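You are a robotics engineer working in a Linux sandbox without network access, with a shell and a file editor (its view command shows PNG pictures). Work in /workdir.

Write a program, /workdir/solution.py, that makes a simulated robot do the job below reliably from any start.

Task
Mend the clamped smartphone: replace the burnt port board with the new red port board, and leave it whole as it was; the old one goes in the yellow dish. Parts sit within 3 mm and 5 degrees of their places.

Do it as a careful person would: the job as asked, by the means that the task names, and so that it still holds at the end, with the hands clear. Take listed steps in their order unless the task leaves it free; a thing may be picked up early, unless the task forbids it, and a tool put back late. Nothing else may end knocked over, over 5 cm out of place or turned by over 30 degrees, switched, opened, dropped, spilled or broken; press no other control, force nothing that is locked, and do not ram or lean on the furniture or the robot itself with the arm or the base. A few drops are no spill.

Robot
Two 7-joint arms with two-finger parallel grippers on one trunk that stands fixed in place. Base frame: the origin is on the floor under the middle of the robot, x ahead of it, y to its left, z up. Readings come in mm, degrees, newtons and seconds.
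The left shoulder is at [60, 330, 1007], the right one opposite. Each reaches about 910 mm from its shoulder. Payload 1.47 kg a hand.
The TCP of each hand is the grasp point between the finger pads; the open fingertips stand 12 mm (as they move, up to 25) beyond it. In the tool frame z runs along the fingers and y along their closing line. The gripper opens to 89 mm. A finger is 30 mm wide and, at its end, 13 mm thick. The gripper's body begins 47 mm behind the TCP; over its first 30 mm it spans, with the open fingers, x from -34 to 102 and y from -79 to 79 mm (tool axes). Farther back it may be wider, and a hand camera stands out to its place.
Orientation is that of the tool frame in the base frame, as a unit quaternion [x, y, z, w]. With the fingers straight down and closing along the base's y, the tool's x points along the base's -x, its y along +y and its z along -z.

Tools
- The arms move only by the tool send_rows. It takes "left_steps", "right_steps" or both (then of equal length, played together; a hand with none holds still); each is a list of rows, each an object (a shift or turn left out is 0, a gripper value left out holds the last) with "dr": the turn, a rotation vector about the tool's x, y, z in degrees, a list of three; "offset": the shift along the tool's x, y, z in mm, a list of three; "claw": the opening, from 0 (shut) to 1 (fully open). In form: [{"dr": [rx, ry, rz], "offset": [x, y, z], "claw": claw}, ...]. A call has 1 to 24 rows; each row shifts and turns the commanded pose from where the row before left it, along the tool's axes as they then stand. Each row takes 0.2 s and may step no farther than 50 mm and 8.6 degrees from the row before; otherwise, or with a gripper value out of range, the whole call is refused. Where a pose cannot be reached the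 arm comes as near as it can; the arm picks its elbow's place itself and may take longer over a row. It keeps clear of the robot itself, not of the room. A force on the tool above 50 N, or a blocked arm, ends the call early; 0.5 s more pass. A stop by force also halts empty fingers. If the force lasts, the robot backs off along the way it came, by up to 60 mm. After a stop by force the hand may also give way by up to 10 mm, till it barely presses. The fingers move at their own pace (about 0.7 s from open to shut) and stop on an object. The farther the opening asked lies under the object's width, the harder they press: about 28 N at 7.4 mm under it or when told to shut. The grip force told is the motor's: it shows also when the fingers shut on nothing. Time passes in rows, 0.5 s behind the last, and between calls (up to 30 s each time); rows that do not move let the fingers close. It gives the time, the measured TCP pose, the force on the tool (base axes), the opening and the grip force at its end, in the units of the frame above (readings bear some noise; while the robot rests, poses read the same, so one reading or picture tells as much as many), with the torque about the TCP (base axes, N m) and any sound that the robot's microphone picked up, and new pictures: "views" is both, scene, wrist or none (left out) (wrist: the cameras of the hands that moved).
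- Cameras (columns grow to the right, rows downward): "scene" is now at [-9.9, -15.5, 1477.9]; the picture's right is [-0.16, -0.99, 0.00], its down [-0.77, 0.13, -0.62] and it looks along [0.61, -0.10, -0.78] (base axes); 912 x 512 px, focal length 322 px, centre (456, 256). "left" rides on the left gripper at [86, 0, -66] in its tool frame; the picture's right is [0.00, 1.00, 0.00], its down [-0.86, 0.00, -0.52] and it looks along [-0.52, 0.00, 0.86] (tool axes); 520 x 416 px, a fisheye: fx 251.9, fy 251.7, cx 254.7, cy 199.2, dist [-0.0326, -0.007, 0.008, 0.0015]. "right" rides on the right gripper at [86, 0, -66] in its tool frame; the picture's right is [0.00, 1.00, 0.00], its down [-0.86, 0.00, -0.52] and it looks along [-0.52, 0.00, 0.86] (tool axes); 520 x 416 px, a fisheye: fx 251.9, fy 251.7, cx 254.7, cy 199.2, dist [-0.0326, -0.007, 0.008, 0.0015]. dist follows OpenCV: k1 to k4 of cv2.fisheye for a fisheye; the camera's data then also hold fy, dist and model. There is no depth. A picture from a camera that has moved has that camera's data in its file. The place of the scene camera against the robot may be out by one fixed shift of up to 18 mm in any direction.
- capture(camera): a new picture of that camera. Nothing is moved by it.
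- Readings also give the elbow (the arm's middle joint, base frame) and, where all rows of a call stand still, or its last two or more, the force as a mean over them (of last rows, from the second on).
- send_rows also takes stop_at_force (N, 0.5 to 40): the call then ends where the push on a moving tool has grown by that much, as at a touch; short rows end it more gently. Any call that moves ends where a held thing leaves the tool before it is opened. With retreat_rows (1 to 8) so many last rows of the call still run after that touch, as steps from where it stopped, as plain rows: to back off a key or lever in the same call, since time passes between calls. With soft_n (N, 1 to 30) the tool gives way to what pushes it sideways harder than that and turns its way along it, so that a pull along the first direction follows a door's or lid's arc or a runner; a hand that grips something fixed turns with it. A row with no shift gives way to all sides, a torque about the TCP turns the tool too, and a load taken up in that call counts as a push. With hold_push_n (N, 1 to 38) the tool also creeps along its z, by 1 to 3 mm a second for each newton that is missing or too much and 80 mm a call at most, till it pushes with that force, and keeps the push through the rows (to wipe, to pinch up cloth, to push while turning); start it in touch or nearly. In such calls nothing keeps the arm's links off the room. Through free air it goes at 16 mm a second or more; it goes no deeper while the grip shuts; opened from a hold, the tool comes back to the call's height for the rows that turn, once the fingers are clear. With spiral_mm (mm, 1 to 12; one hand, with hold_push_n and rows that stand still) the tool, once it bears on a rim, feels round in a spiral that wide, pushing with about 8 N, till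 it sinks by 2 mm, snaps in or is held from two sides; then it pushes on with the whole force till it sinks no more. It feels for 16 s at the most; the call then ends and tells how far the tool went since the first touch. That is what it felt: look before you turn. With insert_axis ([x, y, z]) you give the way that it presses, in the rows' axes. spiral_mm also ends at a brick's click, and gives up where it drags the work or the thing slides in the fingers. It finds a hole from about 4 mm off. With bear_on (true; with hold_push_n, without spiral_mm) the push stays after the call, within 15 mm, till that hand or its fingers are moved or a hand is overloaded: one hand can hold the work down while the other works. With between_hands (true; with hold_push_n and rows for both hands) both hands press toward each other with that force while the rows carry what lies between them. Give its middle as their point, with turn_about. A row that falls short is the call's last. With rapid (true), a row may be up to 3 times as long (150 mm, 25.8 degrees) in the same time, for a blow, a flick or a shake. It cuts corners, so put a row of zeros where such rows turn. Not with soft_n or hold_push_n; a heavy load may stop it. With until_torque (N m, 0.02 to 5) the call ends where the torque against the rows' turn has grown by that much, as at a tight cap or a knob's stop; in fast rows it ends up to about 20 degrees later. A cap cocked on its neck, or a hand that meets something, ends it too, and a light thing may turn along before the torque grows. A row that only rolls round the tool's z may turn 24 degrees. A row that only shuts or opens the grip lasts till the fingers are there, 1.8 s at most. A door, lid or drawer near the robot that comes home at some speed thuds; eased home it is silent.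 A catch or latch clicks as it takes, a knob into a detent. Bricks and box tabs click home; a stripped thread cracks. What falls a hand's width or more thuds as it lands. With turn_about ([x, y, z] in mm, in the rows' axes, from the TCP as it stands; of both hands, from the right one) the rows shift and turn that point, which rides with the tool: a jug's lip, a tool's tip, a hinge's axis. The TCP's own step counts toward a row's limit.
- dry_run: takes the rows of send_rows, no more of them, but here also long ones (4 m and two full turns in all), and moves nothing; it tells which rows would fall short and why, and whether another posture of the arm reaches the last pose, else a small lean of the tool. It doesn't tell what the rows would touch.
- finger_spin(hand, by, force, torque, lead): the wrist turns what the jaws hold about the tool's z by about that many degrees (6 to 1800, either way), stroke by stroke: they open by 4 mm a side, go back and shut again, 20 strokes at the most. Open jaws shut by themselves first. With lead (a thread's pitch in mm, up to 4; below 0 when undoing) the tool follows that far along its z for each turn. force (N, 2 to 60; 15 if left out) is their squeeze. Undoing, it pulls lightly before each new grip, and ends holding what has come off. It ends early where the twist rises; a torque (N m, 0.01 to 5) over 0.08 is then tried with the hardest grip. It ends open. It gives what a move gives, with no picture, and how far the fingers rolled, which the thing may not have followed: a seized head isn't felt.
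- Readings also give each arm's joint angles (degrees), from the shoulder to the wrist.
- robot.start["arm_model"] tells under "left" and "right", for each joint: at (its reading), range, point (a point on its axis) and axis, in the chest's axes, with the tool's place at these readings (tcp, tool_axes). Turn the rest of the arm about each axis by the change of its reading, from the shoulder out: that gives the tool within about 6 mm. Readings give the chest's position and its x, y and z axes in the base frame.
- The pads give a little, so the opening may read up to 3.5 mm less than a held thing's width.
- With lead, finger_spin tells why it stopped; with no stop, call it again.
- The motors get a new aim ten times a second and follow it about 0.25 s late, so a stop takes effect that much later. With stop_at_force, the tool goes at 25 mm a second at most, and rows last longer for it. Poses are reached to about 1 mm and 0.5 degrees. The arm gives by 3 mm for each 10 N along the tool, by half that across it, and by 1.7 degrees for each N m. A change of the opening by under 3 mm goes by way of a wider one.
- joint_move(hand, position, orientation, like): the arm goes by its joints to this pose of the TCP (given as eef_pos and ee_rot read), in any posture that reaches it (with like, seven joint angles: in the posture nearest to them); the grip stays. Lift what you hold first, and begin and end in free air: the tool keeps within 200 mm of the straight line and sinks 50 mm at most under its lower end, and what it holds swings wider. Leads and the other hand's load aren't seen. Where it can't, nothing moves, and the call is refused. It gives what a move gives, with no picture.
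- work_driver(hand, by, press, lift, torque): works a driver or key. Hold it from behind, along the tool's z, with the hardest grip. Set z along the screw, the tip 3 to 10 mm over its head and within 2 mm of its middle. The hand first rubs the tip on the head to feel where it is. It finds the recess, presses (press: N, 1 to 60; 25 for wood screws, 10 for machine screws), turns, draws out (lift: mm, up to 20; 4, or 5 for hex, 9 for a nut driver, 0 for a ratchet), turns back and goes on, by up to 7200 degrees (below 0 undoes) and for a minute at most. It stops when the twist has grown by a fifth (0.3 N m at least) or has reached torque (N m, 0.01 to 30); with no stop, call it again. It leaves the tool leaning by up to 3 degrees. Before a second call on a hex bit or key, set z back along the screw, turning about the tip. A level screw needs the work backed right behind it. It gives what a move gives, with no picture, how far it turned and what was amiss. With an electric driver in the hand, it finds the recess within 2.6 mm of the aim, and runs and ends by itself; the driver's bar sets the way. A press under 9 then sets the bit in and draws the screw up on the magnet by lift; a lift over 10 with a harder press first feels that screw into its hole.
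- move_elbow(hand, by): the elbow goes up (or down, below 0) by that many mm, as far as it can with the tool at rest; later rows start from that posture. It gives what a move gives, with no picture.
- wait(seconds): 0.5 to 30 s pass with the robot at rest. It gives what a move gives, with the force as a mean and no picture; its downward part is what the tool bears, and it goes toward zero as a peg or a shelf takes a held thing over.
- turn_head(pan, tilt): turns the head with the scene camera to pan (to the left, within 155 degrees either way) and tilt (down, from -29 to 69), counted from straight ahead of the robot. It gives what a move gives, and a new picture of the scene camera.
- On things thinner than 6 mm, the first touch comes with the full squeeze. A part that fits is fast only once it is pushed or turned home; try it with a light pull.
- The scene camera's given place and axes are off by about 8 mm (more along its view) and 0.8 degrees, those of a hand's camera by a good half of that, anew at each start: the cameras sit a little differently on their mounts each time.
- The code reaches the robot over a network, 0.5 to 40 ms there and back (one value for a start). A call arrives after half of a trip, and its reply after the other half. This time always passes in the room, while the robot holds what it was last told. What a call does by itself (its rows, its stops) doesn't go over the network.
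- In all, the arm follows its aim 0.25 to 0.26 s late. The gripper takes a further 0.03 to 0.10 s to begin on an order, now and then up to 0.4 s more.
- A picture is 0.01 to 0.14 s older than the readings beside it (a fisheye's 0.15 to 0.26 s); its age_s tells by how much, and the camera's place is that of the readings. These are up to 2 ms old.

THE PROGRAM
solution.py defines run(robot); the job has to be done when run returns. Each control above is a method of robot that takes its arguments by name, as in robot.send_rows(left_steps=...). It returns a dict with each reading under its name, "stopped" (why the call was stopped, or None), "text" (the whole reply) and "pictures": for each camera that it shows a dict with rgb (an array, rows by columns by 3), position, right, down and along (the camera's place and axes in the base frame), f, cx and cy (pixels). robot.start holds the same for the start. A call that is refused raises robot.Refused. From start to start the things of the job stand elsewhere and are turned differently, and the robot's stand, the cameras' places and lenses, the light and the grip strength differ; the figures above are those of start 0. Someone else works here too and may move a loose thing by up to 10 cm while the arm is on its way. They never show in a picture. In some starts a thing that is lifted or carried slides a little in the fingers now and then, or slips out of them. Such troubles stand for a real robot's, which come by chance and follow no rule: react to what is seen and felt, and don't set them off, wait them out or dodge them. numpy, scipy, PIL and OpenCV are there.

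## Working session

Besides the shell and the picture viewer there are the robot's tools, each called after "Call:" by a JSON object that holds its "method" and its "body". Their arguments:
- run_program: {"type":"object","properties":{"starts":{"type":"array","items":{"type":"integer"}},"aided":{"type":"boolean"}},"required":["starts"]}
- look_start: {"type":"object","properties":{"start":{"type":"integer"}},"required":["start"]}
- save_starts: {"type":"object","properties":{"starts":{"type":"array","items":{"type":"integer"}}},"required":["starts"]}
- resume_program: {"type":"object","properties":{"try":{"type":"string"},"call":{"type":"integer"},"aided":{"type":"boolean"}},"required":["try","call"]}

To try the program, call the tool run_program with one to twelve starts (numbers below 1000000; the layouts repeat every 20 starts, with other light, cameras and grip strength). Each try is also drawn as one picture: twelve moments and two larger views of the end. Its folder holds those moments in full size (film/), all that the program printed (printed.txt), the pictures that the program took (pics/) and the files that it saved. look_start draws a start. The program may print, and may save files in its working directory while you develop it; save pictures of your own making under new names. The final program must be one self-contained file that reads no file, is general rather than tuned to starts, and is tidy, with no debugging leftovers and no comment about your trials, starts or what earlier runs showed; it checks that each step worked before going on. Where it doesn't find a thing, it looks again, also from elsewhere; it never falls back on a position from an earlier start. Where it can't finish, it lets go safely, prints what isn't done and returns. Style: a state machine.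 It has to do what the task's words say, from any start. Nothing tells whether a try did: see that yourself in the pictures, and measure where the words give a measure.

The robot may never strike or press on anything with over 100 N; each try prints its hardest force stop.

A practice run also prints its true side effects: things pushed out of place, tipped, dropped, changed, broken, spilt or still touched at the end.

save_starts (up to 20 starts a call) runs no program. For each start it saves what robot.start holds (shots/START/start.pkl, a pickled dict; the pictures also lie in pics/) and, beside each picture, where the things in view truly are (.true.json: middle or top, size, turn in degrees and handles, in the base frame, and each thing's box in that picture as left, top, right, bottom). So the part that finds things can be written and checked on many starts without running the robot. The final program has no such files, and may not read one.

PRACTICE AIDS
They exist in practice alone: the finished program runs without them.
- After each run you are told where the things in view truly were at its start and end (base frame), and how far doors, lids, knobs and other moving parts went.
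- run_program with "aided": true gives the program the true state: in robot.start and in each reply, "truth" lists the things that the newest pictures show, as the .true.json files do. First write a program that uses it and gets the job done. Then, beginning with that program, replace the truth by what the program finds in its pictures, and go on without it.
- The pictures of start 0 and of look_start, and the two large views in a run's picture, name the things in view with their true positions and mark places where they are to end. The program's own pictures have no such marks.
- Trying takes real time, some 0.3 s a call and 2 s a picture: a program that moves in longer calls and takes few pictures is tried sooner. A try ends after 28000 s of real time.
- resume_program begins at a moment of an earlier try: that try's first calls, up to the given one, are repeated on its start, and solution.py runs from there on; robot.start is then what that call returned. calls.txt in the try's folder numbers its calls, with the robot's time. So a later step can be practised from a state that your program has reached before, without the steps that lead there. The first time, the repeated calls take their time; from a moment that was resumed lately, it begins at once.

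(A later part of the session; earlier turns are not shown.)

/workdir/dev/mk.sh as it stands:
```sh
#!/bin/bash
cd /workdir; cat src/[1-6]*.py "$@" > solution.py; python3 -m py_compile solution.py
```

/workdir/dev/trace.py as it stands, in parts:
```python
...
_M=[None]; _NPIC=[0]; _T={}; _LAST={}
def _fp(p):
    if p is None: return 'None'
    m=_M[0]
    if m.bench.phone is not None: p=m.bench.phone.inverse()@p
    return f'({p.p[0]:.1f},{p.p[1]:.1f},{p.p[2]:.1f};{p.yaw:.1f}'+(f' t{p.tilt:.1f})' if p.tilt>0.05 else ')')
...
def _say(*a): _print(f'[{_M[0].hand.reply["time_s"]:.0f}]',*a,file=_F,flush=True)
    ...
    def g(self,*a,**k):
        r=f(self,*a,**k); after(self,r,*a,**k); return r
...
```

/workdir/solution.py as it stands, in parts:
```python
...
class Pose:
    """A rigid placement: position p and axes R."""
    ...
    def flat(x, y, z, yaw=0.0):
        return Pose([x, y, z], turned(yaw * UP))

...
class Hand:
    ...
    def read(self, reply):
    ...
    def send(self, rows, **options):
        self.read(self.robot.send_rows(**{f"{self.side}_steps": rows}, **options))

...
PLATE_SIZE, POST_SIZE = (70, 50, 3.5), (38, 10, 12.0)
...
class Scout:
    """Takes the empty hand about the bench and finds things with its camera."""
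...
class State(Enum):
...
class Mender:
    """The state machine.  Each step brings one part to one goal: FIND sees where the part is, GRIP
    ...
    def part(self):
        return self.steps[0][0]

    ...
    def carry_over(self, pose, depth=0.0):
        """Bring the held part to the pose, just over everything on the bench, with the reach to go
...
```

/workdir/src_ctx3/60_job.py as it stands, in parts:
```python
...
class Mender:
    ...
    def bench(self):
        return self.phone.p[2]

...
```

```bash
cd /workdir && cat src/60_job.py
```

```text
# ---------------------------------------------------------------- the job

RIGHT_HAND_ASIDE = np.array([300.0, -380.0, 1100.0])
PINCH_AXES, PINCH_POSTURE = [[0, 0, 1], [-1, 0, 0], [0, -1, 0]], [20, 25, 10, 130, -50, -45, -75]
LEAST_OVERHANG = 10.5
MOST_TRIES = 30


class State(Enum):
    SURVEY = auto()
    FIND = auto()
    DRAG = auto()
    GRIP = auto()
    RESCUE = auto()
    TURN_OVER = auto()
    PARK = auto()
    DISCARD = auto()
    INSERT = auto()
    PRESS = auto()
    NEXT = auto()
    RETIRE = auto()
    END = auto()


class Lost(Exception):
    """The held part has left the fingers."""


class Mender:
    """The state machine.  Each step brings one part to one goal: FIND sees where the part is, GRIP
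    takes it, PARK, DISCARD or INSERT puts it down, and FIND checks the outcome.  PRESS makes an
    inserted part fast.  RESCUE takes a part that lies askew, DRAG frees one that is hemmed in,
    and TURN_OVER rights one that has fallen on its face."""

    def __init__(self, robot):
        self.covers = [
            Part("back shell", SHELL, (0.0, SHELL_HEIGHT), (60, 126, 8.1), 60.0, 1.6, leeway=1.5, entry=10.0),
            Part("aerial frame", AERIAL, (41.1, DECK_HEIGHT), (53, 35, 6.1), 53.0, 1.4, has_legs=True),
            Part("battery", BATTERY, (-7.0, DECK_HEIGHT), (46, 72, 5.0), 46.0, 1.3),
            Part("speaker", SPEAKER, (-48.3, DECK_HEIGHT), (53, 21, 4.8), 53.0, 1.2, has_legs=True)]
        self.old, self.new = (
            Part(name, face, (-49.0, DECK_HEIGHT), (46, 17, 3.2), 16.5, -1.5, heading=0.0, hold_x=-5.0, is_board=True)
            for name, face in (("burnt port board", OLD_BOARD), ("red port board", NEW_BOARD)))
        self.build_order = [self.new, *self.covers[::-1]]
        self.steps = [*((part, State.PARK) for part in self.covers), (self.old, State.DISCARD),
                      *((part, State.INSERT) for part in self.build_order)]
        self.robot, self.hand, self.helper = robot, Hand(robot, "left"), Hand(robot, "right")
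        self.bench = Bench([*self.covers, self.old, self.new])
        self.scout = Scout(self.hand, self.bench)
        self.hold = self.widths = None
        self.grips = 0
        self.chance = np.random.default_rng(0)

    def run(self):
        handlers = {State.SURVEY: self.survey, State.FIND: self.find, State.DRAG: self.drag,
                    State.GRIP: self.grip, State.RESCUE: self.rescue, State.TURN_OVER: self.turn_over,
                    State.PARK: self.park, State.DISCARD: self.discard, State.INSERT: self.insert,
                    State.PRESS: self.press, State.NEXT: self.next_step, State.RETIRE: self.retire}
        state = State.SURVEY
        while state is not State.END:
            try:
                state = handlers[state]()
            except Lost:
                state = self.recover()
            except (Stuck, self.robot.Refused) as trouble:
                print(f"Giving up: {trouble}")
                state = State.END if state is State.RETIRE else State.RETIRE
        for part, goal in self.steps:
            print(f"Not done: {goal.name.lower()} the {part.name}.")
        if not self.steps:
            print("The phone is mended and the burnt board lies in the dish.")

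    @property
    def part(self):
        return self.steps[0][0]

    @property
    def goal(self):
        return self.steps[0][1]

    @property
    def empty_seats(self):
        return sum(goal is State.INSERT for _, goal in self.steps)

    def plan_check(self):
        """Before the part goes in, put it aside and make sure of the parts that were fitted before it."""
        fitted = self.build_order[:self.build_order.index(self.part)]
        self.steps[:0] = [(self.part, State.PARK), *((part, State.PRESS) for part in fitted[1:] or fitted)]

    # ------------------------------------------------------------ states

    def survey(self):
        """Find and measure the phone, the free bench beside it and the spare board."""
        self.helper.move(Pose(RIGHT_HAND_ASIDE, self.helper.aim.R))
        self.scout.search_phone()
        self.scout.measure_phone()
        self.scout.map_bench()
        for part in (*self.covers, self.old):
            part.pose = part.seat = self.bench.phone @ Pose([0, *part.home])
        self.new.seat = self.old.seat
        self.scout.locate(self.new)
        self.bench.note_rest(self.new.pose)
        return State.FIND

    def find(self):
        """See where the part is, and choose what is left to do with it."""
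        part, bench = self.part, self.bench
        part.tries += 1
        if part.tries > MOST_TRIES:
            raise Stuck(f"too many tries with the {part.name}")
        if self.goal is State.INSERT and self.hand.open_catches > self.empty_seats:
            self.plan_check()
        if self.goal is State.DISCARD:
            bench.dish = self.scout.search_dish()
        if self.grips == 2:
            for other in self.covers:
                if other is not part and not bench.is_on_phone(other.pose):
                    self.scout.locate(other)
        self.scout.locate(part)
        if part is self.new and part.is_untouched:
            bench.note_rest(part.pose)
        can_grip, is_seated = bench.can_grip(part), part.is_face_up and part.pose.is_near(part.seat, 5.0, 8.0)
        if self.goal is State.PARK and can_grip and part.spot is not None and part.pose.is_near(part.spot, 8.0, 6.0):
            return State.NEXT
        if self.goal is State.DISCARD and bench.is_in_dish(part.pose):
            return State.NEXT
        if self.goal in (State.INSERT, State.PRESS) and is_seated and part.pose.is_near(part.seat, 1.5, 2.5):
            return State.PRESS
        if is_seated or (can_grip and self.grips < 2):
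            return State.GRIP
        return State.RESCUE if self.grips < 5 else State.DRAG

    def drag(self):
        """Slide the part under the shut fingertips to where it lies flat and free."""
        part, hand, bench = self.part, self.hand, self.bench
        way, touch = bench.way_out(part), bench.touch_point(part)
        highest = part.corners(part.pose)[:, 2].max() + part.size[2]
        above = pointing_down([*touch[:2], highest + 5.0 + tip_reach(0)], bench.phone.yaw - 90)
        if self.scout.travel(within_reach(above), opening=0.0) and hand.feel(-50 * UP, pace=1.5):
            hand.drag(way)
            hand.shift(12 * UP, pace=6.0)
            part.pose = part.pose.levelled().shifted(way).at_height(bench.height)
        self.grips, part.is_untouched = 0, False
        return State.FIND

    def grip(self):
        """Take the part and lift it."""
        part, hand = self.part, self.hand
        self.grips += 1
        on_ribs = part.is_board and self.bench.is_on_phone(part.pose)
        above = within_reach(part.grip(part.pose)).shifted((part.size[2] + 6.0 - part.tip_height) * UP)
        if not self.scout.travel(above, opening=part.width + (3.5 if on_ribs else 7.0)):
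            return State.FIND

        seen = fit([hand.look()], part.shape, part.pose)
        if seen.support < 0.6:
            return State.FIND
        part.pose = seen.pose
        if part.is_untouched and seen.pose.is_near(self.bench.phone @ Pose([0, *part.home]), 1.5, 2.0):
            part.seat = seen.pose
        part.is_untouched, self.new.seat = False, self.old.seat
        target = within_reach(part.grip(part.pose))
        if not (self.lower_to_board(target) if part.is_board else self.lower_beside(target)):
            return State.FIND

        height = part.pose.inverse().apply(hand.tips)[2]
        hand.set_opening(part.width - (np.interp(height, [-1.0, 0.3], [4.0, 1.5]) if part.is_board else 10.0))
        self.hold = hand.pose.inverse() @ part.pose
        self.widths = part.width + np.array([-1, 1]) * (1.2 + 0.05 * part.width)
        self.carry(hand.aim.shifted((part.entry + 1.0) * UP), pace=2.0)
        self.grips = 0
        if self.goal in (State.INSERT, State.PRESS):
            return State.INSERT if self.is_held_well() else State.PARK
        return self.goal

    def rescue(self):
        """Take the part the way that the things round it allow, and lift it out from among them."""
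        part, hand, bench = self.part, self.hand, self.bench

        def suits_turning(tool):
            must_turn = not part.is_face_up and self.goal is not State.DISCARD
            return must_turn and part.overhang(tool.inverse() @ part.pose) > LEAST_OVERHANG

        grip = max(bench.grips(part), key=lambda grip: (
            grip.merit * (1.5 if suits_turning(grip.tool) else 1.0) * self.chance.uniform(1 - 0.15 * self.grips, 1)))
        self.grips += 1
        if grip.merit < 0.25 + 0.05 * self.grips:
            return State.DRAG
        inward = grip.tool.R[:, 2]
        if not self.scout.travel(grip.tool.shifted(-18.0 * inward), opening=grip.width + 6.0):
            return State.FIND
        if hand.feel(grip.tool.p + 2.5 * inward - hand.aim.p, force=1.5, pace=1.5):
            hand.shift(0.7 * inward)
        if (grip.tool.p - hand.pose.p) @ inward > 3.0:
            return State.FIND

        hand.set_opening(grip.width - 3.0 if part.is_board else 0.7 * grip.width - 2.0)
        part.is_untouched, self.hold = False, hand.pose.inverse() @ part.pose
        self.widths = 0.7 * grip.width, 1.05 * grip.width + 1.5
        self.check_hold()
        lowest = self.lowest_point(hand.pose)
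        if hand.feel((max(bench.height + CARRY_HEIGHT - lowest, 2.0)) * UP, force=20.0, pace=3.0):
            raise Lost
        self.check_hold()
        if suits_turning(grip.tool):
            return State.TURN_OVER
        upright = pointing_down(hand.aim.p, hand.aim.yaw)
        self.hold = upright.inverse() @ (upright @ self.hold).levelled().at_height(self.lowest_point(upright))
        return State.DISCARD if self.goal is State.DISCARD else State.PARK

    def turn_over(self):
        """The right hand pinches the free end of the part and rolls it face up; the left takes it back."""
        part, hand, helper = self.part, self.hand, self.helper
        place = Pose.flat(*self.bench.phone.apply([-125.0, 30.0, 90.0]), 70.0).nudged([0, 0, 0, 0, 25.0, 0])
        tool, width = place @ pointing_down([0, 0, tip_reach(0)], 0.0), hand.opening
        gap = FINGER_HALF_WIDTH + max(part.overhang(self.hold) - 12.0, 2.0)
        pinch = tool @ Pose([-gap - tip_reach(0), 0, self.hold.apply([0, 0, part.size[2] / 2])[2]], PINCH_AXES)
        self.carry_over((tool @ self.hold).levelled())
        self.carry(tool)
        aside, posture, back = helper.aim, helper.joints, -pinch.R[:, 2]
        helper.swing(pinch.shifted(120.0 * back + 60.0 * UP), PINCH_POSTURE)
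        try:
            helper.move(pinch.shifted(60.0 * back), pinch.shifted(20.0 * back), opening=part.size[2] + 16.0, pace=20.0)
            if helper.feel(pinch.p - helper.aim.p, pace=2.0):
                return State.PARK
            helper.set_opening(part.size[2] - 2.5)
            hand.read(helper.reply)
            self.check_hold()
            hand.set_opening(width + 10.0)
            hand.move(tool.nudged([0, 0, -45.0, 0, 0, 0]), pace=10.0)
            helper.move(*(pinch.nudged([0, 0, 0, 0, 0, roll]) for roll in (90.0, 180.0)))
            hand.move(tool.nudged([0, 0, 3.0, 0, 0, 0]), pace=5.0, stop_at_force=2.5)
            hand.set_opening(width - 3.0)
            self.check_hold()
            helper.set_opening(part.size[2] + 16.0)
            part.shape = part.face
            return State.PARK
        finally:
            helper.shift(120.0 * back, opening=part.size[2] + 16.0, pace=15.0)
            helper.shift(60.0 * UP)
            helper.swing(aside, posture)

    def park(self):
        """Lay the part on a free spot of the bench."""
        part, blocked = self.part, []
        while len(blocked) < 3:
            part.spot = self.bench.free_spot(part, self.hold.inverse().yaw, blocked)
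            self.carry_over(part.spot.shifted(16 * UP))
            self.hand.feel(-22 * UP, pace=2.0)
            self.check_hold()
            if (self.hand.pose @ self.hold).p[2] < self.bench.height + 4.0:
                break
            blocked.append(part.spot)
        self.let_go()
        self.grips = 0
        return State.FIND

    def discard(self):
        """Lay the burnt board on the floor of the dish."""
        part, hand, bench = self.part, self.hand, self.bench
        for _ in range(3):
            outward = np.degrees(np.arctan2(*(bench.dish.p - SHOULDER)[1::-1])) - self.hold.inverse().yaw
            if not self.carry_over(Pose.flat(*bench.dish.p, outward).shifted(CARRY_HEIGHT * UP), CARRY_HEIGHT):
                break
            view = hand.look()
            dish = self.scout.sight_dish(view, bench.dish.p, 130.0)
            if dish is not None and not dish.is_near(bench.dish, 6.0):
                bench.dish = dish
            elif colour_miss(view, DISH, bench.dish) < COLOUR_TOLERANCE:
                self.check_hold()
                hand.feel(-(CARRY_HEIGHT + 5) * UP, force=1.5, pace=2.0)
                self.let_go()
                part.pose = part.pose.levelled().at_height(bench.height + DISH_FLOOR)
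                return State.FIND
        return State.PARK

    def insert(self):
        """Touch the part down on its seat, again and again round the measured place, until it goes in."""
        part, hand = self.part, self.hand
        self.carry_over(part.seat.shifted((part.entry + 7.0) * UP))
        for radius in (0.0, 0.0, 0.5, 0.5, 1.0):
            if not (self.measure_hold() and self.is_held_well()):
                return State.PARK
            for turn in range(0, 360, 90):
                target = part.seat.shifted(radius * turned(turn * UP)[:, 0]) @ self.hold.inverse()
                self.carry(target.shifted((part.entry + 1.0) * UP), pace=3.0)
                hand.last_sound = None
                hand.feel(-(part.entry + 5.0) * UP)
                self.check_hold()
                miss = part.seat.change_to(hand.pose @ self.hold)
                if part.is_board:
                    arrived = np.abs(miss[:2]).max() < 0.4 and miss[2] < 4.0
                else:
                    arrived = radius > 0 and miss[2] < 0.7
                if arrived or (hand.last_sound == "snap" and miss[2] < 2.5):
                    self.let_go()
                    return State.FIND
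            self.carry(target.shifted((part.entry + 7.0) * UP), pace=3.0)
        self.plan_check()
        return State.PARK

    def press(self):
        """Push the part home with the shut fingertips; it has to snap and to lie as deep as it should."""
        part, hand = self.part, self.hand
        for force, along in ((3.0, 0.0), (7.0, 0.0), (7.0, 0.2), (7.0, -0.2), (12.0, 0.0)):
            place = np.multiply(part.size[:2], np.argmax(part.size[:2]) == np.arange(2)) * along
            above = part.seat @ pointing_down([*place, part.size[2] + 5.0 + tip_reach(0)], part.heading)
            self.scout.travel(above, opening=0.0)
            hand.feel(-12 * UP, force=force)
            proud = hand.tips[2] - part.seat.p[2] - part.size[2]
            hand.shift(6 * UP, pace=3.0)
            if proud < 0.8 and (hand.last_sound == "snap" or (self.goal is State.PRESS and force > 3.0)):
                return State.NEXT
        return State.GRIP

    def next_step(self):
        """Go on, unless the catches that were heard tell that another part has come loose."""
        if self.goal is State.INSERT and self.hand.open_catches >= self.empty_seats:
            self.plan_check()
        elif self.steps.pop(0)[1] is not State.INSERT and self.goal is State.INSERT:
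            self.hand.open_catches = self.empty_seats
        self.grips, self.hand.last_sound = 0, None
        return State.FIND if self.steps else State.RETIRE

    def retire(self):
        """Put down whatever is still held, and take the hand clear."""
        if self.hold is not None:
            self.hand.feel(-80 * UP, pace=3.0)
            self.let_go()
        if self.bench.phone is not None:
            self.hand.move(self.hand.aim.at_height(self.scout.station.p[2]))
            self.scout.travel(self.scout.station, opening=FULL_OPENING)
        return State.END

    def recover(self):
        """Set down whatever may still hang in the fingers, and look for the part below the hand."""
        part, bench = self.part, self.bench
        print(f"The {part.name} left the fingers.")
        if self.hand.squeeze > 1.2:
            self.hand.feel(-60 * UP, pace=3.0)
        self.let_go()
        part.pose = part.pose.at_height(bench.height + part.home[1] * bench.is_on_phone(part.pose))
        return State.FIND

    # ------------------------------------------------------------ taking, holding and letting go

    def lower_beside(self, target):
        """Bring the open fingers down on both sides of the part.  False if they landed on something."""
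        hand = self.hand
        hand.move(target.shifted(3.0 * UP), pace=1.5, stop_at_force=2.5)
        if not hand.reply["stopped"] and not hand.feel(target.p - hand.aim.p, force=2.5):
            hand.settle(target, 1.0, 0.25)
        return (hand.pose.p - target.p)[2] < 1.0

    def lower_to_board(self, target):
        """A board is thin: take the fingertips past its edges, or else rest them on what it lies in."""
        hand, part = self.hand, self.part
        for _ in range(5):
            hand.move(target.shifted(7.0 * UP - 0.3 * part.pose.R[:, 1]), pace=3.0, stop_at_force=2.5)
            if not hand.feel(-7.5 * UP, force=1.5):
                hand.settle(target, 0.7, 0.5)
                return True
            if part.pose.inverse().apply(hand.tips)[2] < 1.8:
                hand.shift(-1.0 * UP)
                return True
        return False

    def check_hold(self):
        if self.hand.squeeze < 1.2 or not self.widths[0] < self.hand.opening < self.widths[1]:
            raise Lost

    def lowest_point(self, tool):
        """The height of the lowest point of the fingers and the held part, with the tool at this pose."""
        fingers = tool.apply(fingertips(self.hand.opening) + tip_reach(self.hand.opening) * UP)
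        return np.r_[fingers, self.part.corners(tool @ self.hold)][:, 2].min()

    def carry(self, *poses, pace=20.0):
        self.hand.move(*poses, pace=pace)
        self.check_hold()

    def carry_over(self, pose, depth=0.0):
        """Bring the held part to the pose, just over everything on the bench, with the reach to go
        that much deeper.  False if the hand did not get there."""
        hand, height = self.hand, self.bench.height + CARRY_HEIGHT
        route = self.bench.route(self.part, hand.aim @ self.hold, pose, self.new.pose)
        for stage in [*(stage.at_height(height) for stage in route), pose]:
            tool = within_reach(stage.shifted(-depth * UP) @ self.hold.inverse()).shifted(depth * UP)
            hand.tuck_elbow(tool)
            self.carry(*hand.way_to(tool, tool.p[2] + height - stage.p[2]))
        if hand.is_twisted and not hand.is_at(tool):
            hand.unfold(self.scout.station)
            self.carry(*hand.way_to(tool, tool.p[2] + height - pose.p[2]))
        return hand.is_at(tool)

    def let_go(self):
        """Open the fingers a little, note where the part should be, and draw back."""
        hand, part = self.hand, self.part
        part.pose, self.hold = hand.pose @ self.hold, None
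        hand.set_opening(max(self.widths[1], hand.opening + 2.0) + 2.0)
        hand.shift(12 * UP, pace=6.0)

    def measure_hold(self):
        """See how the part sits in the fingers now.  False if it has sunk or tipped in them."""
        view, shape = self.hand.look(), self.part.shape
        self.check_hold()
        expected = self.hand.pose @ self.hold
        seen = fit([view], shape, expected)
        self.hold = self.hand.pose.inverse() @ seen.pose
        sunk = seen.pose.p[2] - fit([view], shape, seen.pose, LIFTED).pose.p[2]
        return seen.support > 0.6 and (self.part.is_board or sunk < 1.6)

    def is_held_well(self):
        """Whether the hand can take the part into its seat the way it holds it."""
        part = self.part
        miss = part.grip(self.hold).change_to(Pose([0, 0, 0]))
        return (part.is_board or -0.7 < miss[2] < part.leeway) and np.linalg.norm(miss[3:5]) < 4.0


def run(robot):
    Mender(robot).run()
```

```bash
cd /workdir && cat dev/trace.py dev/drop.py dev/m18.py dev/story.sh; wc -l runs/044_start211/calls.txt; head -5 runs/044_start211/calls.txt | cut -c1-300; ls runs/044_start211/pics | wc -l
```

```text
# ---- development tracing (not part of the final file)
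import sys as _sys, time as _time
np.set_printoptions(precision=2,suppress=True,linewidth=200)
_M=[None]; _NPIC=[0]; _T={}; _LAST={}
def _fp(p):
    if p is None: return 'None'
    m=_M[0]
    if m.bench.phone is not None: p=m.bench.phone.inverse()@p
    return f'({p.p[0]:.1f},{p.p[1]:.1f},{p.p[2]:.1f};{p.yaw:.1f}'+(f' t{p.tilt:.1f})' if p.tilt>0.05 else ')')
_F=open('trace.txt','w')
_print=print
def print(*a,**k): _print(*a,file=_F,flush=True); _print(*a) if str(a[0]).startswith(('The','Giving','Not')) else None
def _say(*a): _print(f'[{_M[0].hand.reply["time_s"]:.0f}]',*a,file=_F,flush=True)
def _wrap(cls,name,after):
    f=getattr(cls,name)
    def g(self,*a,**k):
        r=f(self,*a,**k); after(self,r,*a,**k); return r
    setattr(cls,name,g)
def _caller(n=2):
    f=_sys._getframe(n)
    while f.f_code.co_name in('g','_wrap') or f.f_code.co_name.startswith('_'): f=f.f_back
    return f.f_code.co_name
_wrap(Mender,'__init__',lambda s,r,*a:_M.__setitem__(0,s))
for _n in ('survey','find','drag','grip','rescue','turn_over','park','discard','insert','press'):
    if hasattr(Mender,_n): _wrap(Mender,_n,lambda s,r,n=_n:_say(n.upper(),s.part.name,'->',r.name,_fp(s.part.pose),s.hand.last_sound or '','open',s.hand.open_catches,('q %s'%np.round(s.hand.joints[:2])) if n in('find','survey') else ''))
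_fit=fit
_NAMES={id(v):k for k,v in globals().items() if isinstance(v,Shape)}
def fit(views,shape,pose,free=FLAT,reaches=(3.0,2.0,1.2,0.8)):
    r=_fit(views,shape,pose,free,reaches); who=_sys._getframe(1).f_code.co_name
    if who in('inspect','grip','measure_hold','sight_dish'): _say('   fit',who,_NAMES.get(id(shape),'?'),len(views),len(free),_fp(r.pose),f's{r.support:.2f} v{r.in_view:.2f}','pic',_NPIC[0])
    return r
_cal=calibrate
def calibrate(*a):
    r=_cal(*a); print('calibrate',r[0],r[1].p,round(r[1].yaw,2),round(r[2],2)); return r
_wrap(Scout,'candidates',lambda s,r,*a:_say('   candidates',[_fp(getattr(p,'pose',p)) for p in r],'pic',_NPIC[0]))
_wrap(Bench,'way_out',lambda s,r,*a:_say('   way',r@s.phone.R))
_wrap(Hand,'unfold',lambda s,r,*a:_say('   unfold',s.joints))
def _felt(s,r,by,force=2.0,pace=1.0):
    m=_M[0]; t=m.bench.phone.inverse().apply(s.tips)
    _say('   feel',_caller(),force,r,'tips',t,'part',_fp(s.pose@m.hold) if m.hold is not None else '','w',s.opening)
_wrap(Hand,'feel',_felt)
_wrap(Hand,'drag',lambda s,r,*a:_say('   dragged tips',_M[0].bench.phone.inverse().apply(s.tips),'f',s.force))
def _gripped(s,r,op):
    m=_M[0]
    if _caller() in('grip','rescue'): _say('   close',op,'w',s.opening,'gf',s.squeeze,'tip',round(s.tips[2]-m.part.pose.p[2],2),'fz',s.force[2])
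_wrap(Hand,'set_opening',_gripped)
def _read(s,r,reply):
    if _M[0] is None: return
    m=_M[0]; st=reply['stopped'] or ''
    if st and 'force on the tool changed' not in st: _say('   STOP',st[:110],'f',s.force,'w',s.opening)
    for l in reply['text'].splitlines():
        if l.startswith('heard'): _say('   ',l)
    if s.side=='left' and m.bench.phone is not None:
        q=s.joints; out=293*np.sin(np.radians(-q[1]))*np.cos(np.radians(q[0]-45))
        if out>125 and abs(out-_T.get('out',0))>6 or 'elbow' in _sys._getframe(2).f_code.co_name:
            _say('   ELBOW',_sys._getframe(2).f_code.co_name[:4],round(out),np.round(q[:3]),'tool',((s.pose.p-SHOULDER)@m.bench.phone.R).round(),round(wrap(s.pose.yaw-m.bench.phone.yaw)))
        _T['out']=out if out<=125 or abs(out-_T.get('out',0))>6 else _T.get('out',0)
    if reply.get('pictures'): _NPIC[0]+=1
    for t in reply.get('truth',[]):
        if 'centre' in t and any(k in t['name'] for k in ('shell','aerial','pouch','speaker','port board','dish','rest','felt')):
            o=_T.get(t['name']); n=(np.array(t['centre']),t.get('yaw',0),t.get('tilt',0)); _LAST[t['name']]=t
            if o is None or np.linalg.norm(o[0]-n[0])>2.5 or abs(o[1]-n[1])>2 or abs(o[2]-n[2])>2:
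                _T[t['name']]=n
                if o is not None and m.bench.phone is not None and (m.hold is None or m.part.name.split()[0] not in t['name'] or n[2]>3):
                    _say('      TRUE',t['name'],m.bench.phone.inverse().apply(n[0]).round(),round(wrap(n[1]-m.bench.phone.yaw)),n[2])
_wrap(Hand,'read',_read)
_mh=Mender.measure_hold
def _mh2(s):
    old=s.hold; r=_mh(s); _say('   hold change',old.change_to(s.hold),r); return r
Mender.measure_hold=_mh2
_grips=Bench.grips
def _grips2(s,part):
    r=list(_grips(s,part)); g=max(r,key=lambda g:g.merit); T=s.phone.inverse()@g.tool
    _say(f'   plan merit {g.merit:.2f} w {g.width:.1f} tips',T.apply([0,0,tip_reach(g.width)]),f'head {T.yaw:.0f} lean {T.tilt:.0f}'); return r
Bench.grips=_grips2
def _hs(s,r,op):
    m=_M[0]
    if _caller()=='turn_over': _say('   ',s.side,'open',round(op,1),'w',s.opening,'gf',s.squeeze,'f',s.force,'tips',m.bench.phone.inverse().apply(s.tips),'q',np.round(s.joints))
_wrap(Hand,'set_opening',_hs)


# ---- development only: open the fingers in mid carry, to practise recovery
_DROPS=1; _left={}; _rng=[None]
_send=Hand.send
def _send2(s,rows,**o):
    m=_M[0]
    if m is not None and s is m.hand and m.hold is not None and not o and len(rows)>2:
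        if _rng[0] is None: _rng[0]=np.random.default_rng(int(abs(m.hand.mount).sum()*1e6))
        d=np.cumsum([np.hypot(*r.get('offset',[0,0])[:2]) for r in rows]); key=(m.part.name,m.goal)
        if d[-1]>60 and _left.setdefault(key,_DROPS)>0:
            _left[key]-=1
            at=_rng[0].uniform(15,min(d[-1]-10,110)); k=int(np.searchsorted(d,at)); r=rows[k]
            share=(at-(d[k-1] if k else 0))/(d[k]-(d[k-1] if k else 0))
            _send(s,rows[:k]+[{'offset':[v*share for v in r['offset']],'dr':[v*share for v in r['dr']]}])
            _say('   INJECT drop at',_fp(s.pose@m.hold))
            _send(s,[{'offset':[v*0.4 for v in r['offset']],'claw':(s.opening+5)/89}])
            _send(s,[{'claw':max(m.widths[0]-6,1)/89}])
            s.aim=s.pose; raise Lost
    _send(s,rows,**o)
Hand.send=_send2

# m18.py run from to : where a picture shows the red board, rectified
exec(open('/workdir/dev/env.py').read())
run='/workdir/runs/'+sys.argv[1]
k=int(run.split('start')[1]); t=json.load(open(f'/workdir/shots/{k%20}/pics/000_scene.true.json')); t=t if isinstance(t,list) else t.get('things',t)
ph=Pose.flat(*[x for x in t if 'shell' in x['name']][0]['centre'][:2],780.3,-45)
fs=sorted(glob.glob(run+'/pics/*_left.png'),key=lambda f:int(os.path.basename(f).split('_')[0]))[1:]
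ims=[]
for i,f in list(enumerate(fs))[int(sys.argv[2]):int(sys.argv[3])]:
    d=json.load(open(f[:-4]+'.json')); d['rgb']=cv2.imread(f)[...,::-1].copy(); v=View(d,89)
    c=ph.inverse()@v.tool
    X,Y=np.meshgrid(np.arange(20,170,.8),np.arange(90,-60,-.8)); im=v.colours(ph.apply(np.stack([X,Y,0*X+3],-1))).copy()
    cv2.putText(im,f'{i} {c.p[0]:.0f},{c.p[1]:.0f},{c.p[2]:.0f} {c.yaw:.0f}',(2,12),0,0.4,(255,255,0),1); ims.append(im)
save('m18',ims,8)
#!/bin/bash
# story.sh run t0 t1 [extra exclude pattern]
awk -F'[][]' -v a=${2:-0} -v b=${3:-99999} '/^\[/{t=$2} t+0>=a && t+0<=b' /workdir/runs/$1/trace.txt | grep -v "${4:-fit \|feel \|close \|candidates \[\]\|unfold\|hold change\|heard\|right open\|left open}" | sed 's/ open [-0-9]* *\(q .*\)\?$//; s/  */ /g; s/ port board//; s/ frame//; s/ module//; s/pouch //; s/back //; s/; the commanded pose is now the measured one//; s/ pop$//' | cut -c1-130
561 runs/044_start211/calls.txt
1 2.0 s send_rows
2 4.8 s send_rows
3 5.8 s joint_move
4 7.3 s send_rows
5 8.2 s send_rows
238
```

View /workdir/pics/m18.png

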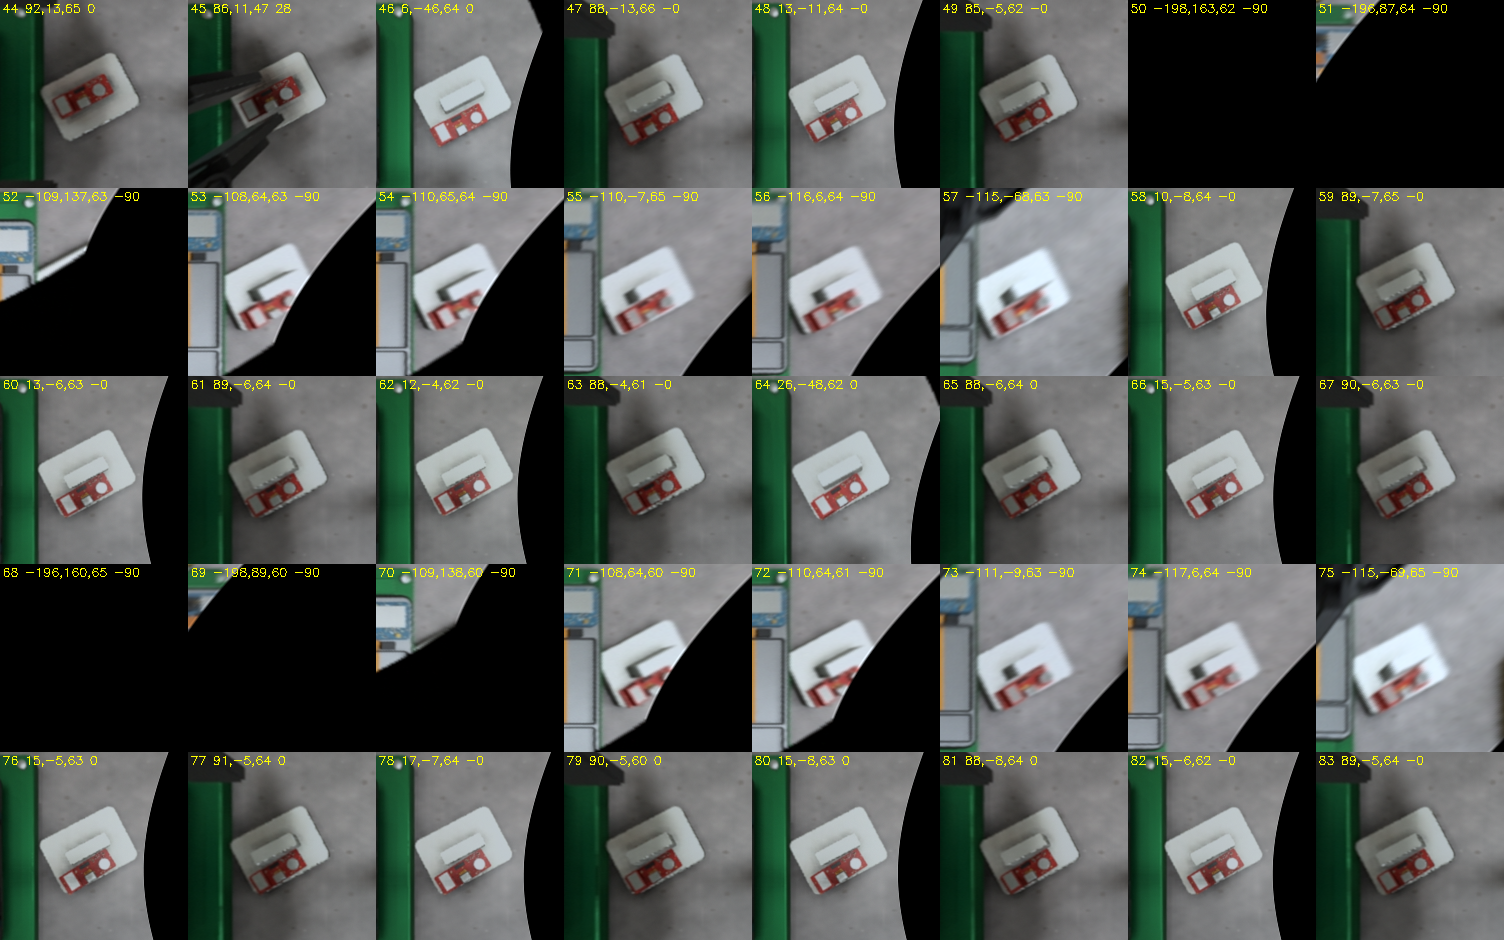

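```bash
cd /workdir && dev/mk.sh dev/trace.py && python3 -c "import ast;ast.parse(open('solution.py').read())" && echo ok
```

```text
ok
```

Call:
{"method": "run_program", "body": {"starts": [211], "aided": true}}

```text
start 211: the program ran to its end; ended at 434 s after 338 calls; force stops 0; side effects: none; picture: runs/045_start211/film.png
truly, at the start (base frame, mm): red port board middle [637.0, 58.0, 794.0], turned -17.0 degrees; back shell middle [566.0, 113.0, 807.0], turned -45.0 degrees; yellow dish top [721.0, -64.0, 784.0], turned -45.0 degrees; board rest middle [637.0, 58.0, 786.0], turned -17.0 degrees; yellow dish middle [721.0, -64.0, 791.0], turned -45.0 degrees; felt cleaning pad middle [658.0, 290.0, 788.0]
truly, at the end (base frame, mm): back shell middle [566.0, 113.0, 807.0], turned -45.0 degrees; burnt port board middle [723.0, -64.0, 786.0], turned -29.0 degrees; yellow dish top [721.0, -64.0, 784.0], turned -45.0 degrees; board rest middle [637.0, 58.0, 786.0], turned -17.0 degrees; felt cleaning pad middle [658.0, 290.0, 788.0]; white parts tray middle [764.0, 198.0, 790.0], turned -45.0 degrees; yellow dish middle [721.0, -64.0, 791.0], turned -45.0 degrees; tweezer leg middle [827.0, 141.0, 784.0], turned to -0.0 degrees (shut 0.0, open 4.0); precision screwdriver middle [902.0, 117.0, 788.0], turned 39.0 degrees; charging board middle [916.0, 12.0, 788.0], turned -37.0 degrees; red scrap tray middle [870.0, 332.0, 800.0], turned -45.0 degrees; fitted battery middle [948.0, 54.0, 788.0], turned -37.0 degrees; open phone middle [955.0, 64.0, 787.0], turned -37.0 degrees
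truly, parts that move: tweezer leg turns from 0 (shut) to 4 (open) degrees: -0 at the start, -0 to -0 on the way, -0 at the end; left brown drawer slides from 0 (shut) to 340 (open) mm: 0 at the start, 0 to 0 on the way, 0 at the end
The phone is mended and the burnt board lies in the dish.
```

```bash
cd /workdir && cat > dev/post.py <<'EOF'


# ---- development only: drop the red board round its rest, again and again, to practise recovery
_ROUNDS=7; _armed=[True]; _rng=[None]; _t0=[0]
_survey=Mender.survey
def _survey2(s):
    r=_survey(s); s.steps=[(s.new,State.PARK)]*_ROUNDS
    _rng[0]=np.random.default_rng(int(abs(s.hand.mount).sum()*1e6)); return r
Mender.survey=_survey2
_park=Mender.park
def _park2(s):
    if not _armed[0] or not s.part.is_face_up: return _park(s)
    _armed[0]=False; g=_rng[0]
    at=s.bench.rest@Pose.flat(g.uniform(-18,18),g.choice([-1,1])*g.uniform(7,22),POST_SIZE[2]+g.uniform(5,16),g.uniform(-15,15))
    s.carry_over(at); _say('   INJECT drop at',_fp(at),'rest',_fp(s.bench.rest)); _t0[0]=s.hand.reply['time_s']
    s.hand.send([{'claw':(s.hand.opening+6)/89}]); s.hand.send([{'claw':12/89}])
    s.part.spot=None; s.part.tries=0
    raise Lost
Mender.park=_park2
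_next=Mender.next_step
def _next2(s):
    _say('ROUND done tries',s.part.tries,'time',round(s.hand.reply['time_s']-_t0[0]))
    _armed[0]=True; s.part.spot=None; s.part.tries=0; s.steps.pop(0); s.grips=0
    return State.FIND if s.steps else State.RETIRE
Mender.next_step=_next2
_locate=Scout.locate
def _locate2(s,part):
    if part.is_board or part is _M[0].part: _locate(s,part)
Scout.locate=_locate2
EOF
dev/mk.sh dev/trace.py dev/post.py && python3 -c "import ast;ast.parse(open('solution.py').read())" && echo ok
```

```text
ok
```

Call:
{"method": "run_program", "body": {"starts": [11,1,2,3,4,5], "aided": true}}

```text
start 11: the program ran to its end; ended at 937 s after 551 calls; force stops 0; side effects: none; picture: runs/046_start11/film.png
truly, at the start (base frame, mm): red port board middle [637.0, 58.0, 794.0], turned -17.0 degrees; back shell middle [566.0, 113.0, 807.0], turned -45.0 degrees; yellow dish top [721.0, -63.0, 784.0], turned -45.0 degrees; felt cleaning pad middle [657.0, 290.0, 788.0]; board rest middle [637.0, 58.0, 786.0], turned -17.0 degrees; white parts tray middle [764.0, 198.0, 790.0], turned -45.0 degrees
truly, at the end (base frame, mm): red port board middle [435.0, 138.0, 782.0], turned -46.0 degrees; back shell middle [566.0, 113.0, 807.0], turned -45.0 degrees; yellow dish top [721.0, -63.0, 784.0], turned -45.0 degrees; board rest middle [643.0, 55.0, 786.0], turned -24.0 degrees; felt cleaning pad middle [657.0, 290.0, 788.0]; white parts tray middle [764.0, 198.0, 790.0], turned -45.0 degrees; yellow dish middle [721.0, -63.0, 791.0], turned -45.0 degrees; tweezer leg middle [826.0, 142.0, 784.0], turned to -0.0 degrees (shut 0.0, open 4.0); charging board middle [916.0, 12.0, 788.0], turned -37.0 degrees;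 red scrap tray middle [870.0, 333.0, 800.0], turned -45.0 degrees; fitted battery middle [948.0, 55.0, 788.0], turned -37.0 degrees; open phone middle [955.0, 64.0, 787.0], turned -37.0 degrees
truly, parts that move: tweezer leg turns from 0 (shut) to 4 (open) degrees: -0 at the start, -0 to -0 on the way, -0 at the end; left brown drawer slides from 0 (shut) to 340 (open) mm: 0 at the start, 0 to 0 on the way, 0 at the end
The red port board left the fingers.
The red port board left the fingers.
The red port board left the fingers.
The red port board left the fingers.
The red port board left the fingers.
The red port board left the fingers.
The red port board left the fingers.
The red port board left the fingers.
The red port board left the fingers.
The red port board left the fingers.
The red port board left the fingers.
The red port board left the fingers.
The red port board left the fingers.
The red port board left the fingers.
The red port board left the fingers.
The phone is mended and the burnt board lies in the dish.

start 1: the program ran to its end; ended at 984 s after 702 calls; force stops 0; side effects: none; picture: runs/046_start1/film.png
truly, at the start (base frame, mm): red port board middle [711.0, 97.0, 794.0], turned -64.0 degrees; back shell middle [601.0, 149.0, 807.0], turned -45.0 degrees; yellow dish top [757.0, -28.0, 784.0], turned -45.0 degrees
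truly, at the end (base frame, mm): red port board middle [811.0, 87.0, 782.0], turned -51.0 degrees; back shell middle [601.0, 149.0, 807.0], turned -45.0 degrees; yellow dish top [762.0, -63.0, 784.0], turned -57.0 degrees; felt cleaning pad middle [693.0, 326.0, 788.0]; white parts tray middle [799.0, 234.0, 790.0], turned -45.0 degrees; board rest middle [782.0, 38.0, 786.0], turned -86.0 degrees; steel tweezers middle [874.0, 187.0, 784.0], turned 50.0 degrees; tweezer leg middle [862.0, 177.0, 784.0], turned to -0.0 degrees (shut 0.0, open 4.0); yellow dish middle [762.0, -63.0, 791.0], turned -57.0 degrees; precision screwdriver middle [937.0, 153.0, 788.0], turned 39.0 degrees; charging board middle [951.0, 48.0, 788.0], turned -37.0 degrees; red scrap tray middle [905.0, 368.0, 800.0], turned -45.0 degrees; fitted battery middle [983.0, 90.0, 788.0], turned -37.0 degrees
truly, parts that move: tweezer leg turns from 0 (shut) to 4 (open) degrees: -0 at the start, -0 to -0 on the way, -0 at the end
The red port board left the fingers.
The red port board left the fingers.
The red port board left the fingers.
Giving up: too many tries with the red port board
Not done: park the red port board.
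Not done: park the red port board.
Not done: park the red port board.
Not done: park the red port board.
Not done: park the red port board.

start 2: the program ran to its end; ended at 1092 s after 666 calls; force stops 0; side effects: none; picture: runs/046_start2/film.png
truly, at the start (base frame, mm): red port board middle [578.0, -45.0, 794.0], turned -45.0 degrees; back shell middle [530.0, 78.0, 807.0], turned -45.0 degrees; yellow dish top [686.0, -99.0, 784.0], turned -45.0 degrees; felt cleaning pad middle [622.0, 255.0, 788.0]; board rest middle [578.0, -45.0, 786.0], turned -45.0 degrees; yellow dish middle [686.0, -99.0, 791.0], turned -45.0 degrees; white parts tray middle [728.0, 163.0, 790.0], turned -45.0 degrees
truly, at the end (base frame, mm): red port board middle [400.0, 104.0, 782.0], turned -48.0 degrees; back shell middle [530.0, 78.0, 807.0], turned -45.0 degrees; yellow dish top [686.0, -99.0, 784.0], turned -45.0 degrees; board rest middle [580.0, -47.0, 786.0], turned -45.0 degrees; felt cleaning pad middle [622.0, 255.0, 788.0]; white parts tray middle [728.0, 163.0, 790.0], turned -45.0 degrees; yellow dish middle [686.0, -99.0, 791.0], turned -45.0 degrees; tweezer leg middle [791.0, 106.0, 784.0], turned to -0.0 degrees (shut 0.0, open 4.0); charging board middle [880.0, -23.0, 788.0], turned -37.0 degrees; fitted battery middle [912.0, 19.0, 788.0], turned -37.0 degrees; red scrap tray middle [834.0, 297.0, 800.0], turned -45.0 degrees; open phone middle [919.0, 29.0, 787.0], turned -37.0 degrees
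truly, parts that move: tweezer leg turns from 0 (shut) to 4 (open) degrees: -0 at the start, -0 to -0 on the way, -0 at the end; left brown drawer slides from 0 (shut) to 340 (open) mm: 0 at the start, 0 to 0 on the way, 0 at the end
The red port board left the fingers.
The red port board left the fingers.
The red port board left the fingers.
The red port board left the fingers.
The red port board left the fingers.
The red port board left the fingers.
The red port board left the fingers.
The red port board left the fingers.
The red port board left the fingers.
The red port board left the fingers.
The red port board left the fingers.
The red port board left the fingers.
The red port board left the fingers.
The red port board left the fingers.
The red port board left the fingers.
The red port board left the fingers.
The red port board left the fingers.
The red port board left the fingers.
The red port board left the fingers.
The red port board left the fingers.
The red port board left the fingers.
The red port board left the fingers.
The red port board left the fingers.
The red port board left the fingers.
The red port board left the fingers.
The red port board left the fingers.
The red port board left the fingers.
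The red port board left the fingers.
The red port board left the fingers.
The red port board left the fingers.
The phone is mended and the burnt board lies in the dish.

start 3: the program ran to its end; ended at 692 s after 414 calls; force stops 0; side effects: none; picture: runs/046_start3/film.png
truly, at the start (base frame, mm): red port board middle [596.0, 56.0, 794.0], turned -17.0 degrees; back shell middle [530.0, 148.0, 807.0], turned -45.0 degrees; yellow dish top [686.0, -28.0, 784.0], turned -45.0 degrees; felt cleaning pad middle [622.0, 325.0, 788.0]; board rest middle [596.0, 56.0, 786.0], turned -17.0 degrees; white parts tray middle [728.0, 233.0, 790.0], turned -45.0 degrees; yellow dish middle [686.0, -28.0, 791.0], turned -45.0 degrees
truly, at the end (base frame, mm): red port board middle [603.0, 73.0, 787.0], turned -19.0 degrees; back shell middle [530.0, 148.0, 807.0], turned -45.0 degrees; yellow dish top [686.0, -28.0, 784.0], turned -45.0 degrees; board rest middle [600.0, 50.0, 786.0], turned -18.0 degrees; white parts tray middle [728.0, 233.0, 790.0], turned -45.0 degrees; yellow dish middle [686.0, -28.0, 791.0], turned -45.0 degrees; felt cleaning pad middle [622.0, 325.0, 788.0]; steel tweezers middle [804.0, 186.0, 784.0], turned 50.0 degrees; tweezer leg middle [791.0, 177.0, 784.0], turned to -0.0 degrees (shut 0.0, open 4.0); precision screwdriver middle [867.0, 153.0, 788.0], turned 39.0 degrees; charging board middle [880.0, 47.0, 788.0], turned -37.0 degrees; fitted battery middle [912.0, 90.0, 788.0], turned -37.0 degrees; open phone middle [919.0, 99.0, 787.0], turned -37.0 degrees; red scrap tray middle [834.0, 368.0, 800.0], turned -45.0 degrees; rubber work mat middle [958.0, 67.0, 781.0], turned -45.0 degrees
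truly, parts that move: tweezer leg turns from 0 (shut) to 4 (open) degrees: -0 at the start, -0 to -0 on the way, -0 at the end
The red port board left the fingers.
The red port board left the fingers.
The red port board left the fingers.
The red port board left the fingers.
The red port board left the fingers.
The red port board left the fingers.
The red port board left the fingers.
The red port board left the fingers.
The red port board left the fingers.
The red port board left the fingers.
The red port board left the fingers.
The red port board left the fingers.
The red port board left the fingers.
The red port board left the fingers.
The red port board left the fingers.
The red port board left the fingers.
The red port board left the fingers.
The red port board left the fingers.
The red port board left the fingers.
The red port board left the fingers.
The red port board left the fingers.
The red port board left the fingers.
The red port board left the fingers.
The red port board left the fingers.
The red port board left the fingers.
The red port board left the fingers.
Giving up: too many tries with the red port board
Not done: park the red port board.
Not done: park the red port board.
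Not done: park the red port board.
Not done: park the red port board.
Not done: park the red port board.
Not done: park the red port board.
Not done: park the red port board.

start 4: the program ran to its end; ended at 1404 s after 821 calls; force stops 0; side effects: none; picture: runs/046_start4/film.png
truly, at the start (base frame, mm): red port board middle [648.0, 29.0, 794.0], turned -36.0 degrees; back shell middle [601.0, 149.0, 807.0], turned -45.0 degrees; yellow dish top [757.0, -28.0, 784.0], turned -45.0 degrees; board rest middle [648.0, 29.0, 786.0], turned -36.0 degrees
truly, at the end (base frame, mm): red port board middle [472.0, 174.0, 782.0], turned -42.0 degrees; back shell middle [601.0, 149.0, 807.0], turned -45.0 degrees; yellow dish top [765.0, -35.0, 784.0], turned -38.0 degrees; board rest middle [657.0, 15.0, 786.0], turned -36.0 degrees; felt cleaning pad middle [693.0, 326.0, 788.0]; white parts tray middle [799.0, 234.0, 790.0], turned -45.0 degrees; yellow dish middle [765.0, -35.0, 791.0], turned -38.0 degrees; steel tweezers middle [874.0, 187.0, 784.0], turned 50.0 degrees; tweezer leg middle [862.0, 177.0, 784.0], turned to -0.0 degrees (shut 0.0, open 4.0); precision screwdriver middle [937.0, 153.0, 788.0], turned 39.0 degrees; charging board middle [951.0, 48.0, 788.0], turned -37.0 degrees; red scrap tray middle [905.0, 368.0, 800.0], turned -45.0 degrees; fitted battery middle [983.0, 90.0, 788.0], turned -37.0 degrees
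truly, parts that move: tweezer leg turns from 0 (shut) to 4 (open) degrees: -0 at the start, -0 to -0 on the way, -0 at the end; left brown drawer slides from 0 (shut) to 340 (open) mm: 0 at the start, 0 to 0 on the way, 0 at the end
The red port board left the fingers.
The red port board left the fingers.
The red port board left the fingers.
The red port board left the fingers.
The red port board left the fingers.
The red port board left the fingers.
The red port board left the fingers.
The red port board left the fingers.
The red port board left the fingers.
The red port board left the fingers.
The red port board left the fingers.
The red port board left the fingers.
The red port board left the fingers.
The red port board left the fingers.
The phone is mended and the burnt board lies in the dish.

start 5: the program ran to its end; ended at 892 s after 545 calls; force stops 0; side effects: none; picture: runs/046_start5/film.png
truly, at the start (base frame, mm): red port board middle [580.0, -6.0, 794.0], turned -27.0 degrees; back shell middle [495.0, 43.0, 807.0], turned -45.0 degrees; yellow dish top [651.0, -134.0, 784.0], turned -45.0 degrees; felt cleaning pad middle [587.0, 220.0, 788.0]; board rest middle [580.0, -6.0, 786.0], turned -27.0 degrees; yellow dish middle [651.0, -134.0, 791.0], turned -45.0 degrees; white parts tray middle [693.0, 128.0, 790.0], turned -45.0 degrees
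truly, at the end (base frame, mm): red port board middle [600.0, 9.0, 787.0], turned -17.0 degrees; back shell middle [495.0, 43.0, 807.0], turned -45.0 degrees; yellow dish top [651.0, -134.0, 784.0], turned -45.0 degrees; board rest middle [591.0, -11.0, 786.0], turned -29.0 degrees; yellow dish middle [651.0, -134.0, 791.0], turned -45.0 degrees; white parts tray middle [693.0, 128.0, 790.0], turned -45.0 degrees; felt cleaning pad middle [587.0, 220.0, 788.0]; steel tweezers middle [768.0, 81.0, 784.0], turned 50.0 degrees; tweezer leg middle [756.0, 71.0, 784.0], turned to -0.0 degrees (shut 0.0, open 4.0); precision screwdriver middle [831.0, 47.0, 788.0], turned 39.0 degrees; red scrap tray middle [799.0, 262.0, 800.0], turned -45.0 degrees; open phone middle [884.0, -7.0, 787.0], turned -37.0 degrees
truly, parts that move: tweezer leg turns from 0 (shut) to 4 (open) degrees: -0 at the start, -0 to -0 on the way, -0 at the end
The red port board left the fingers.
The red port board left the fingers.
The red port board left the fingers.
The red port board left the fingers.
The red port board left the fingers.
The red port board left the fingers.
The red port board left the fingers.
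The red port board left the fingers.
The red port board left the fingers.
The red port board left the fingers.
The red port board left the fingers.
The red port board left the fingers.
The red port board left the fingers.
The red port board left the fingers.
The red port board left the fingers.
The red port board left the fingers.
The red port board left the fingers.
The red port board left the fingers.
The red port board left the fingers.
The red port board left the fingers.
The red port board left the fingers.
The red port board left the fingers.
The red port board left the fingers.
The red port board left the fingers.
The red port board left the fingers.
The red port board left the fingers.
The red port board left the fingers.
The red port board left the fingers.
The red port board left the fingers.
Giving up: too many tries with the red port board
Not done: park the red port board.
Not done: park the red port board.
Not done: park the red port board.
Not done: park the red port board.
Not done: park the red port board.
Not done: park the red port board.
```

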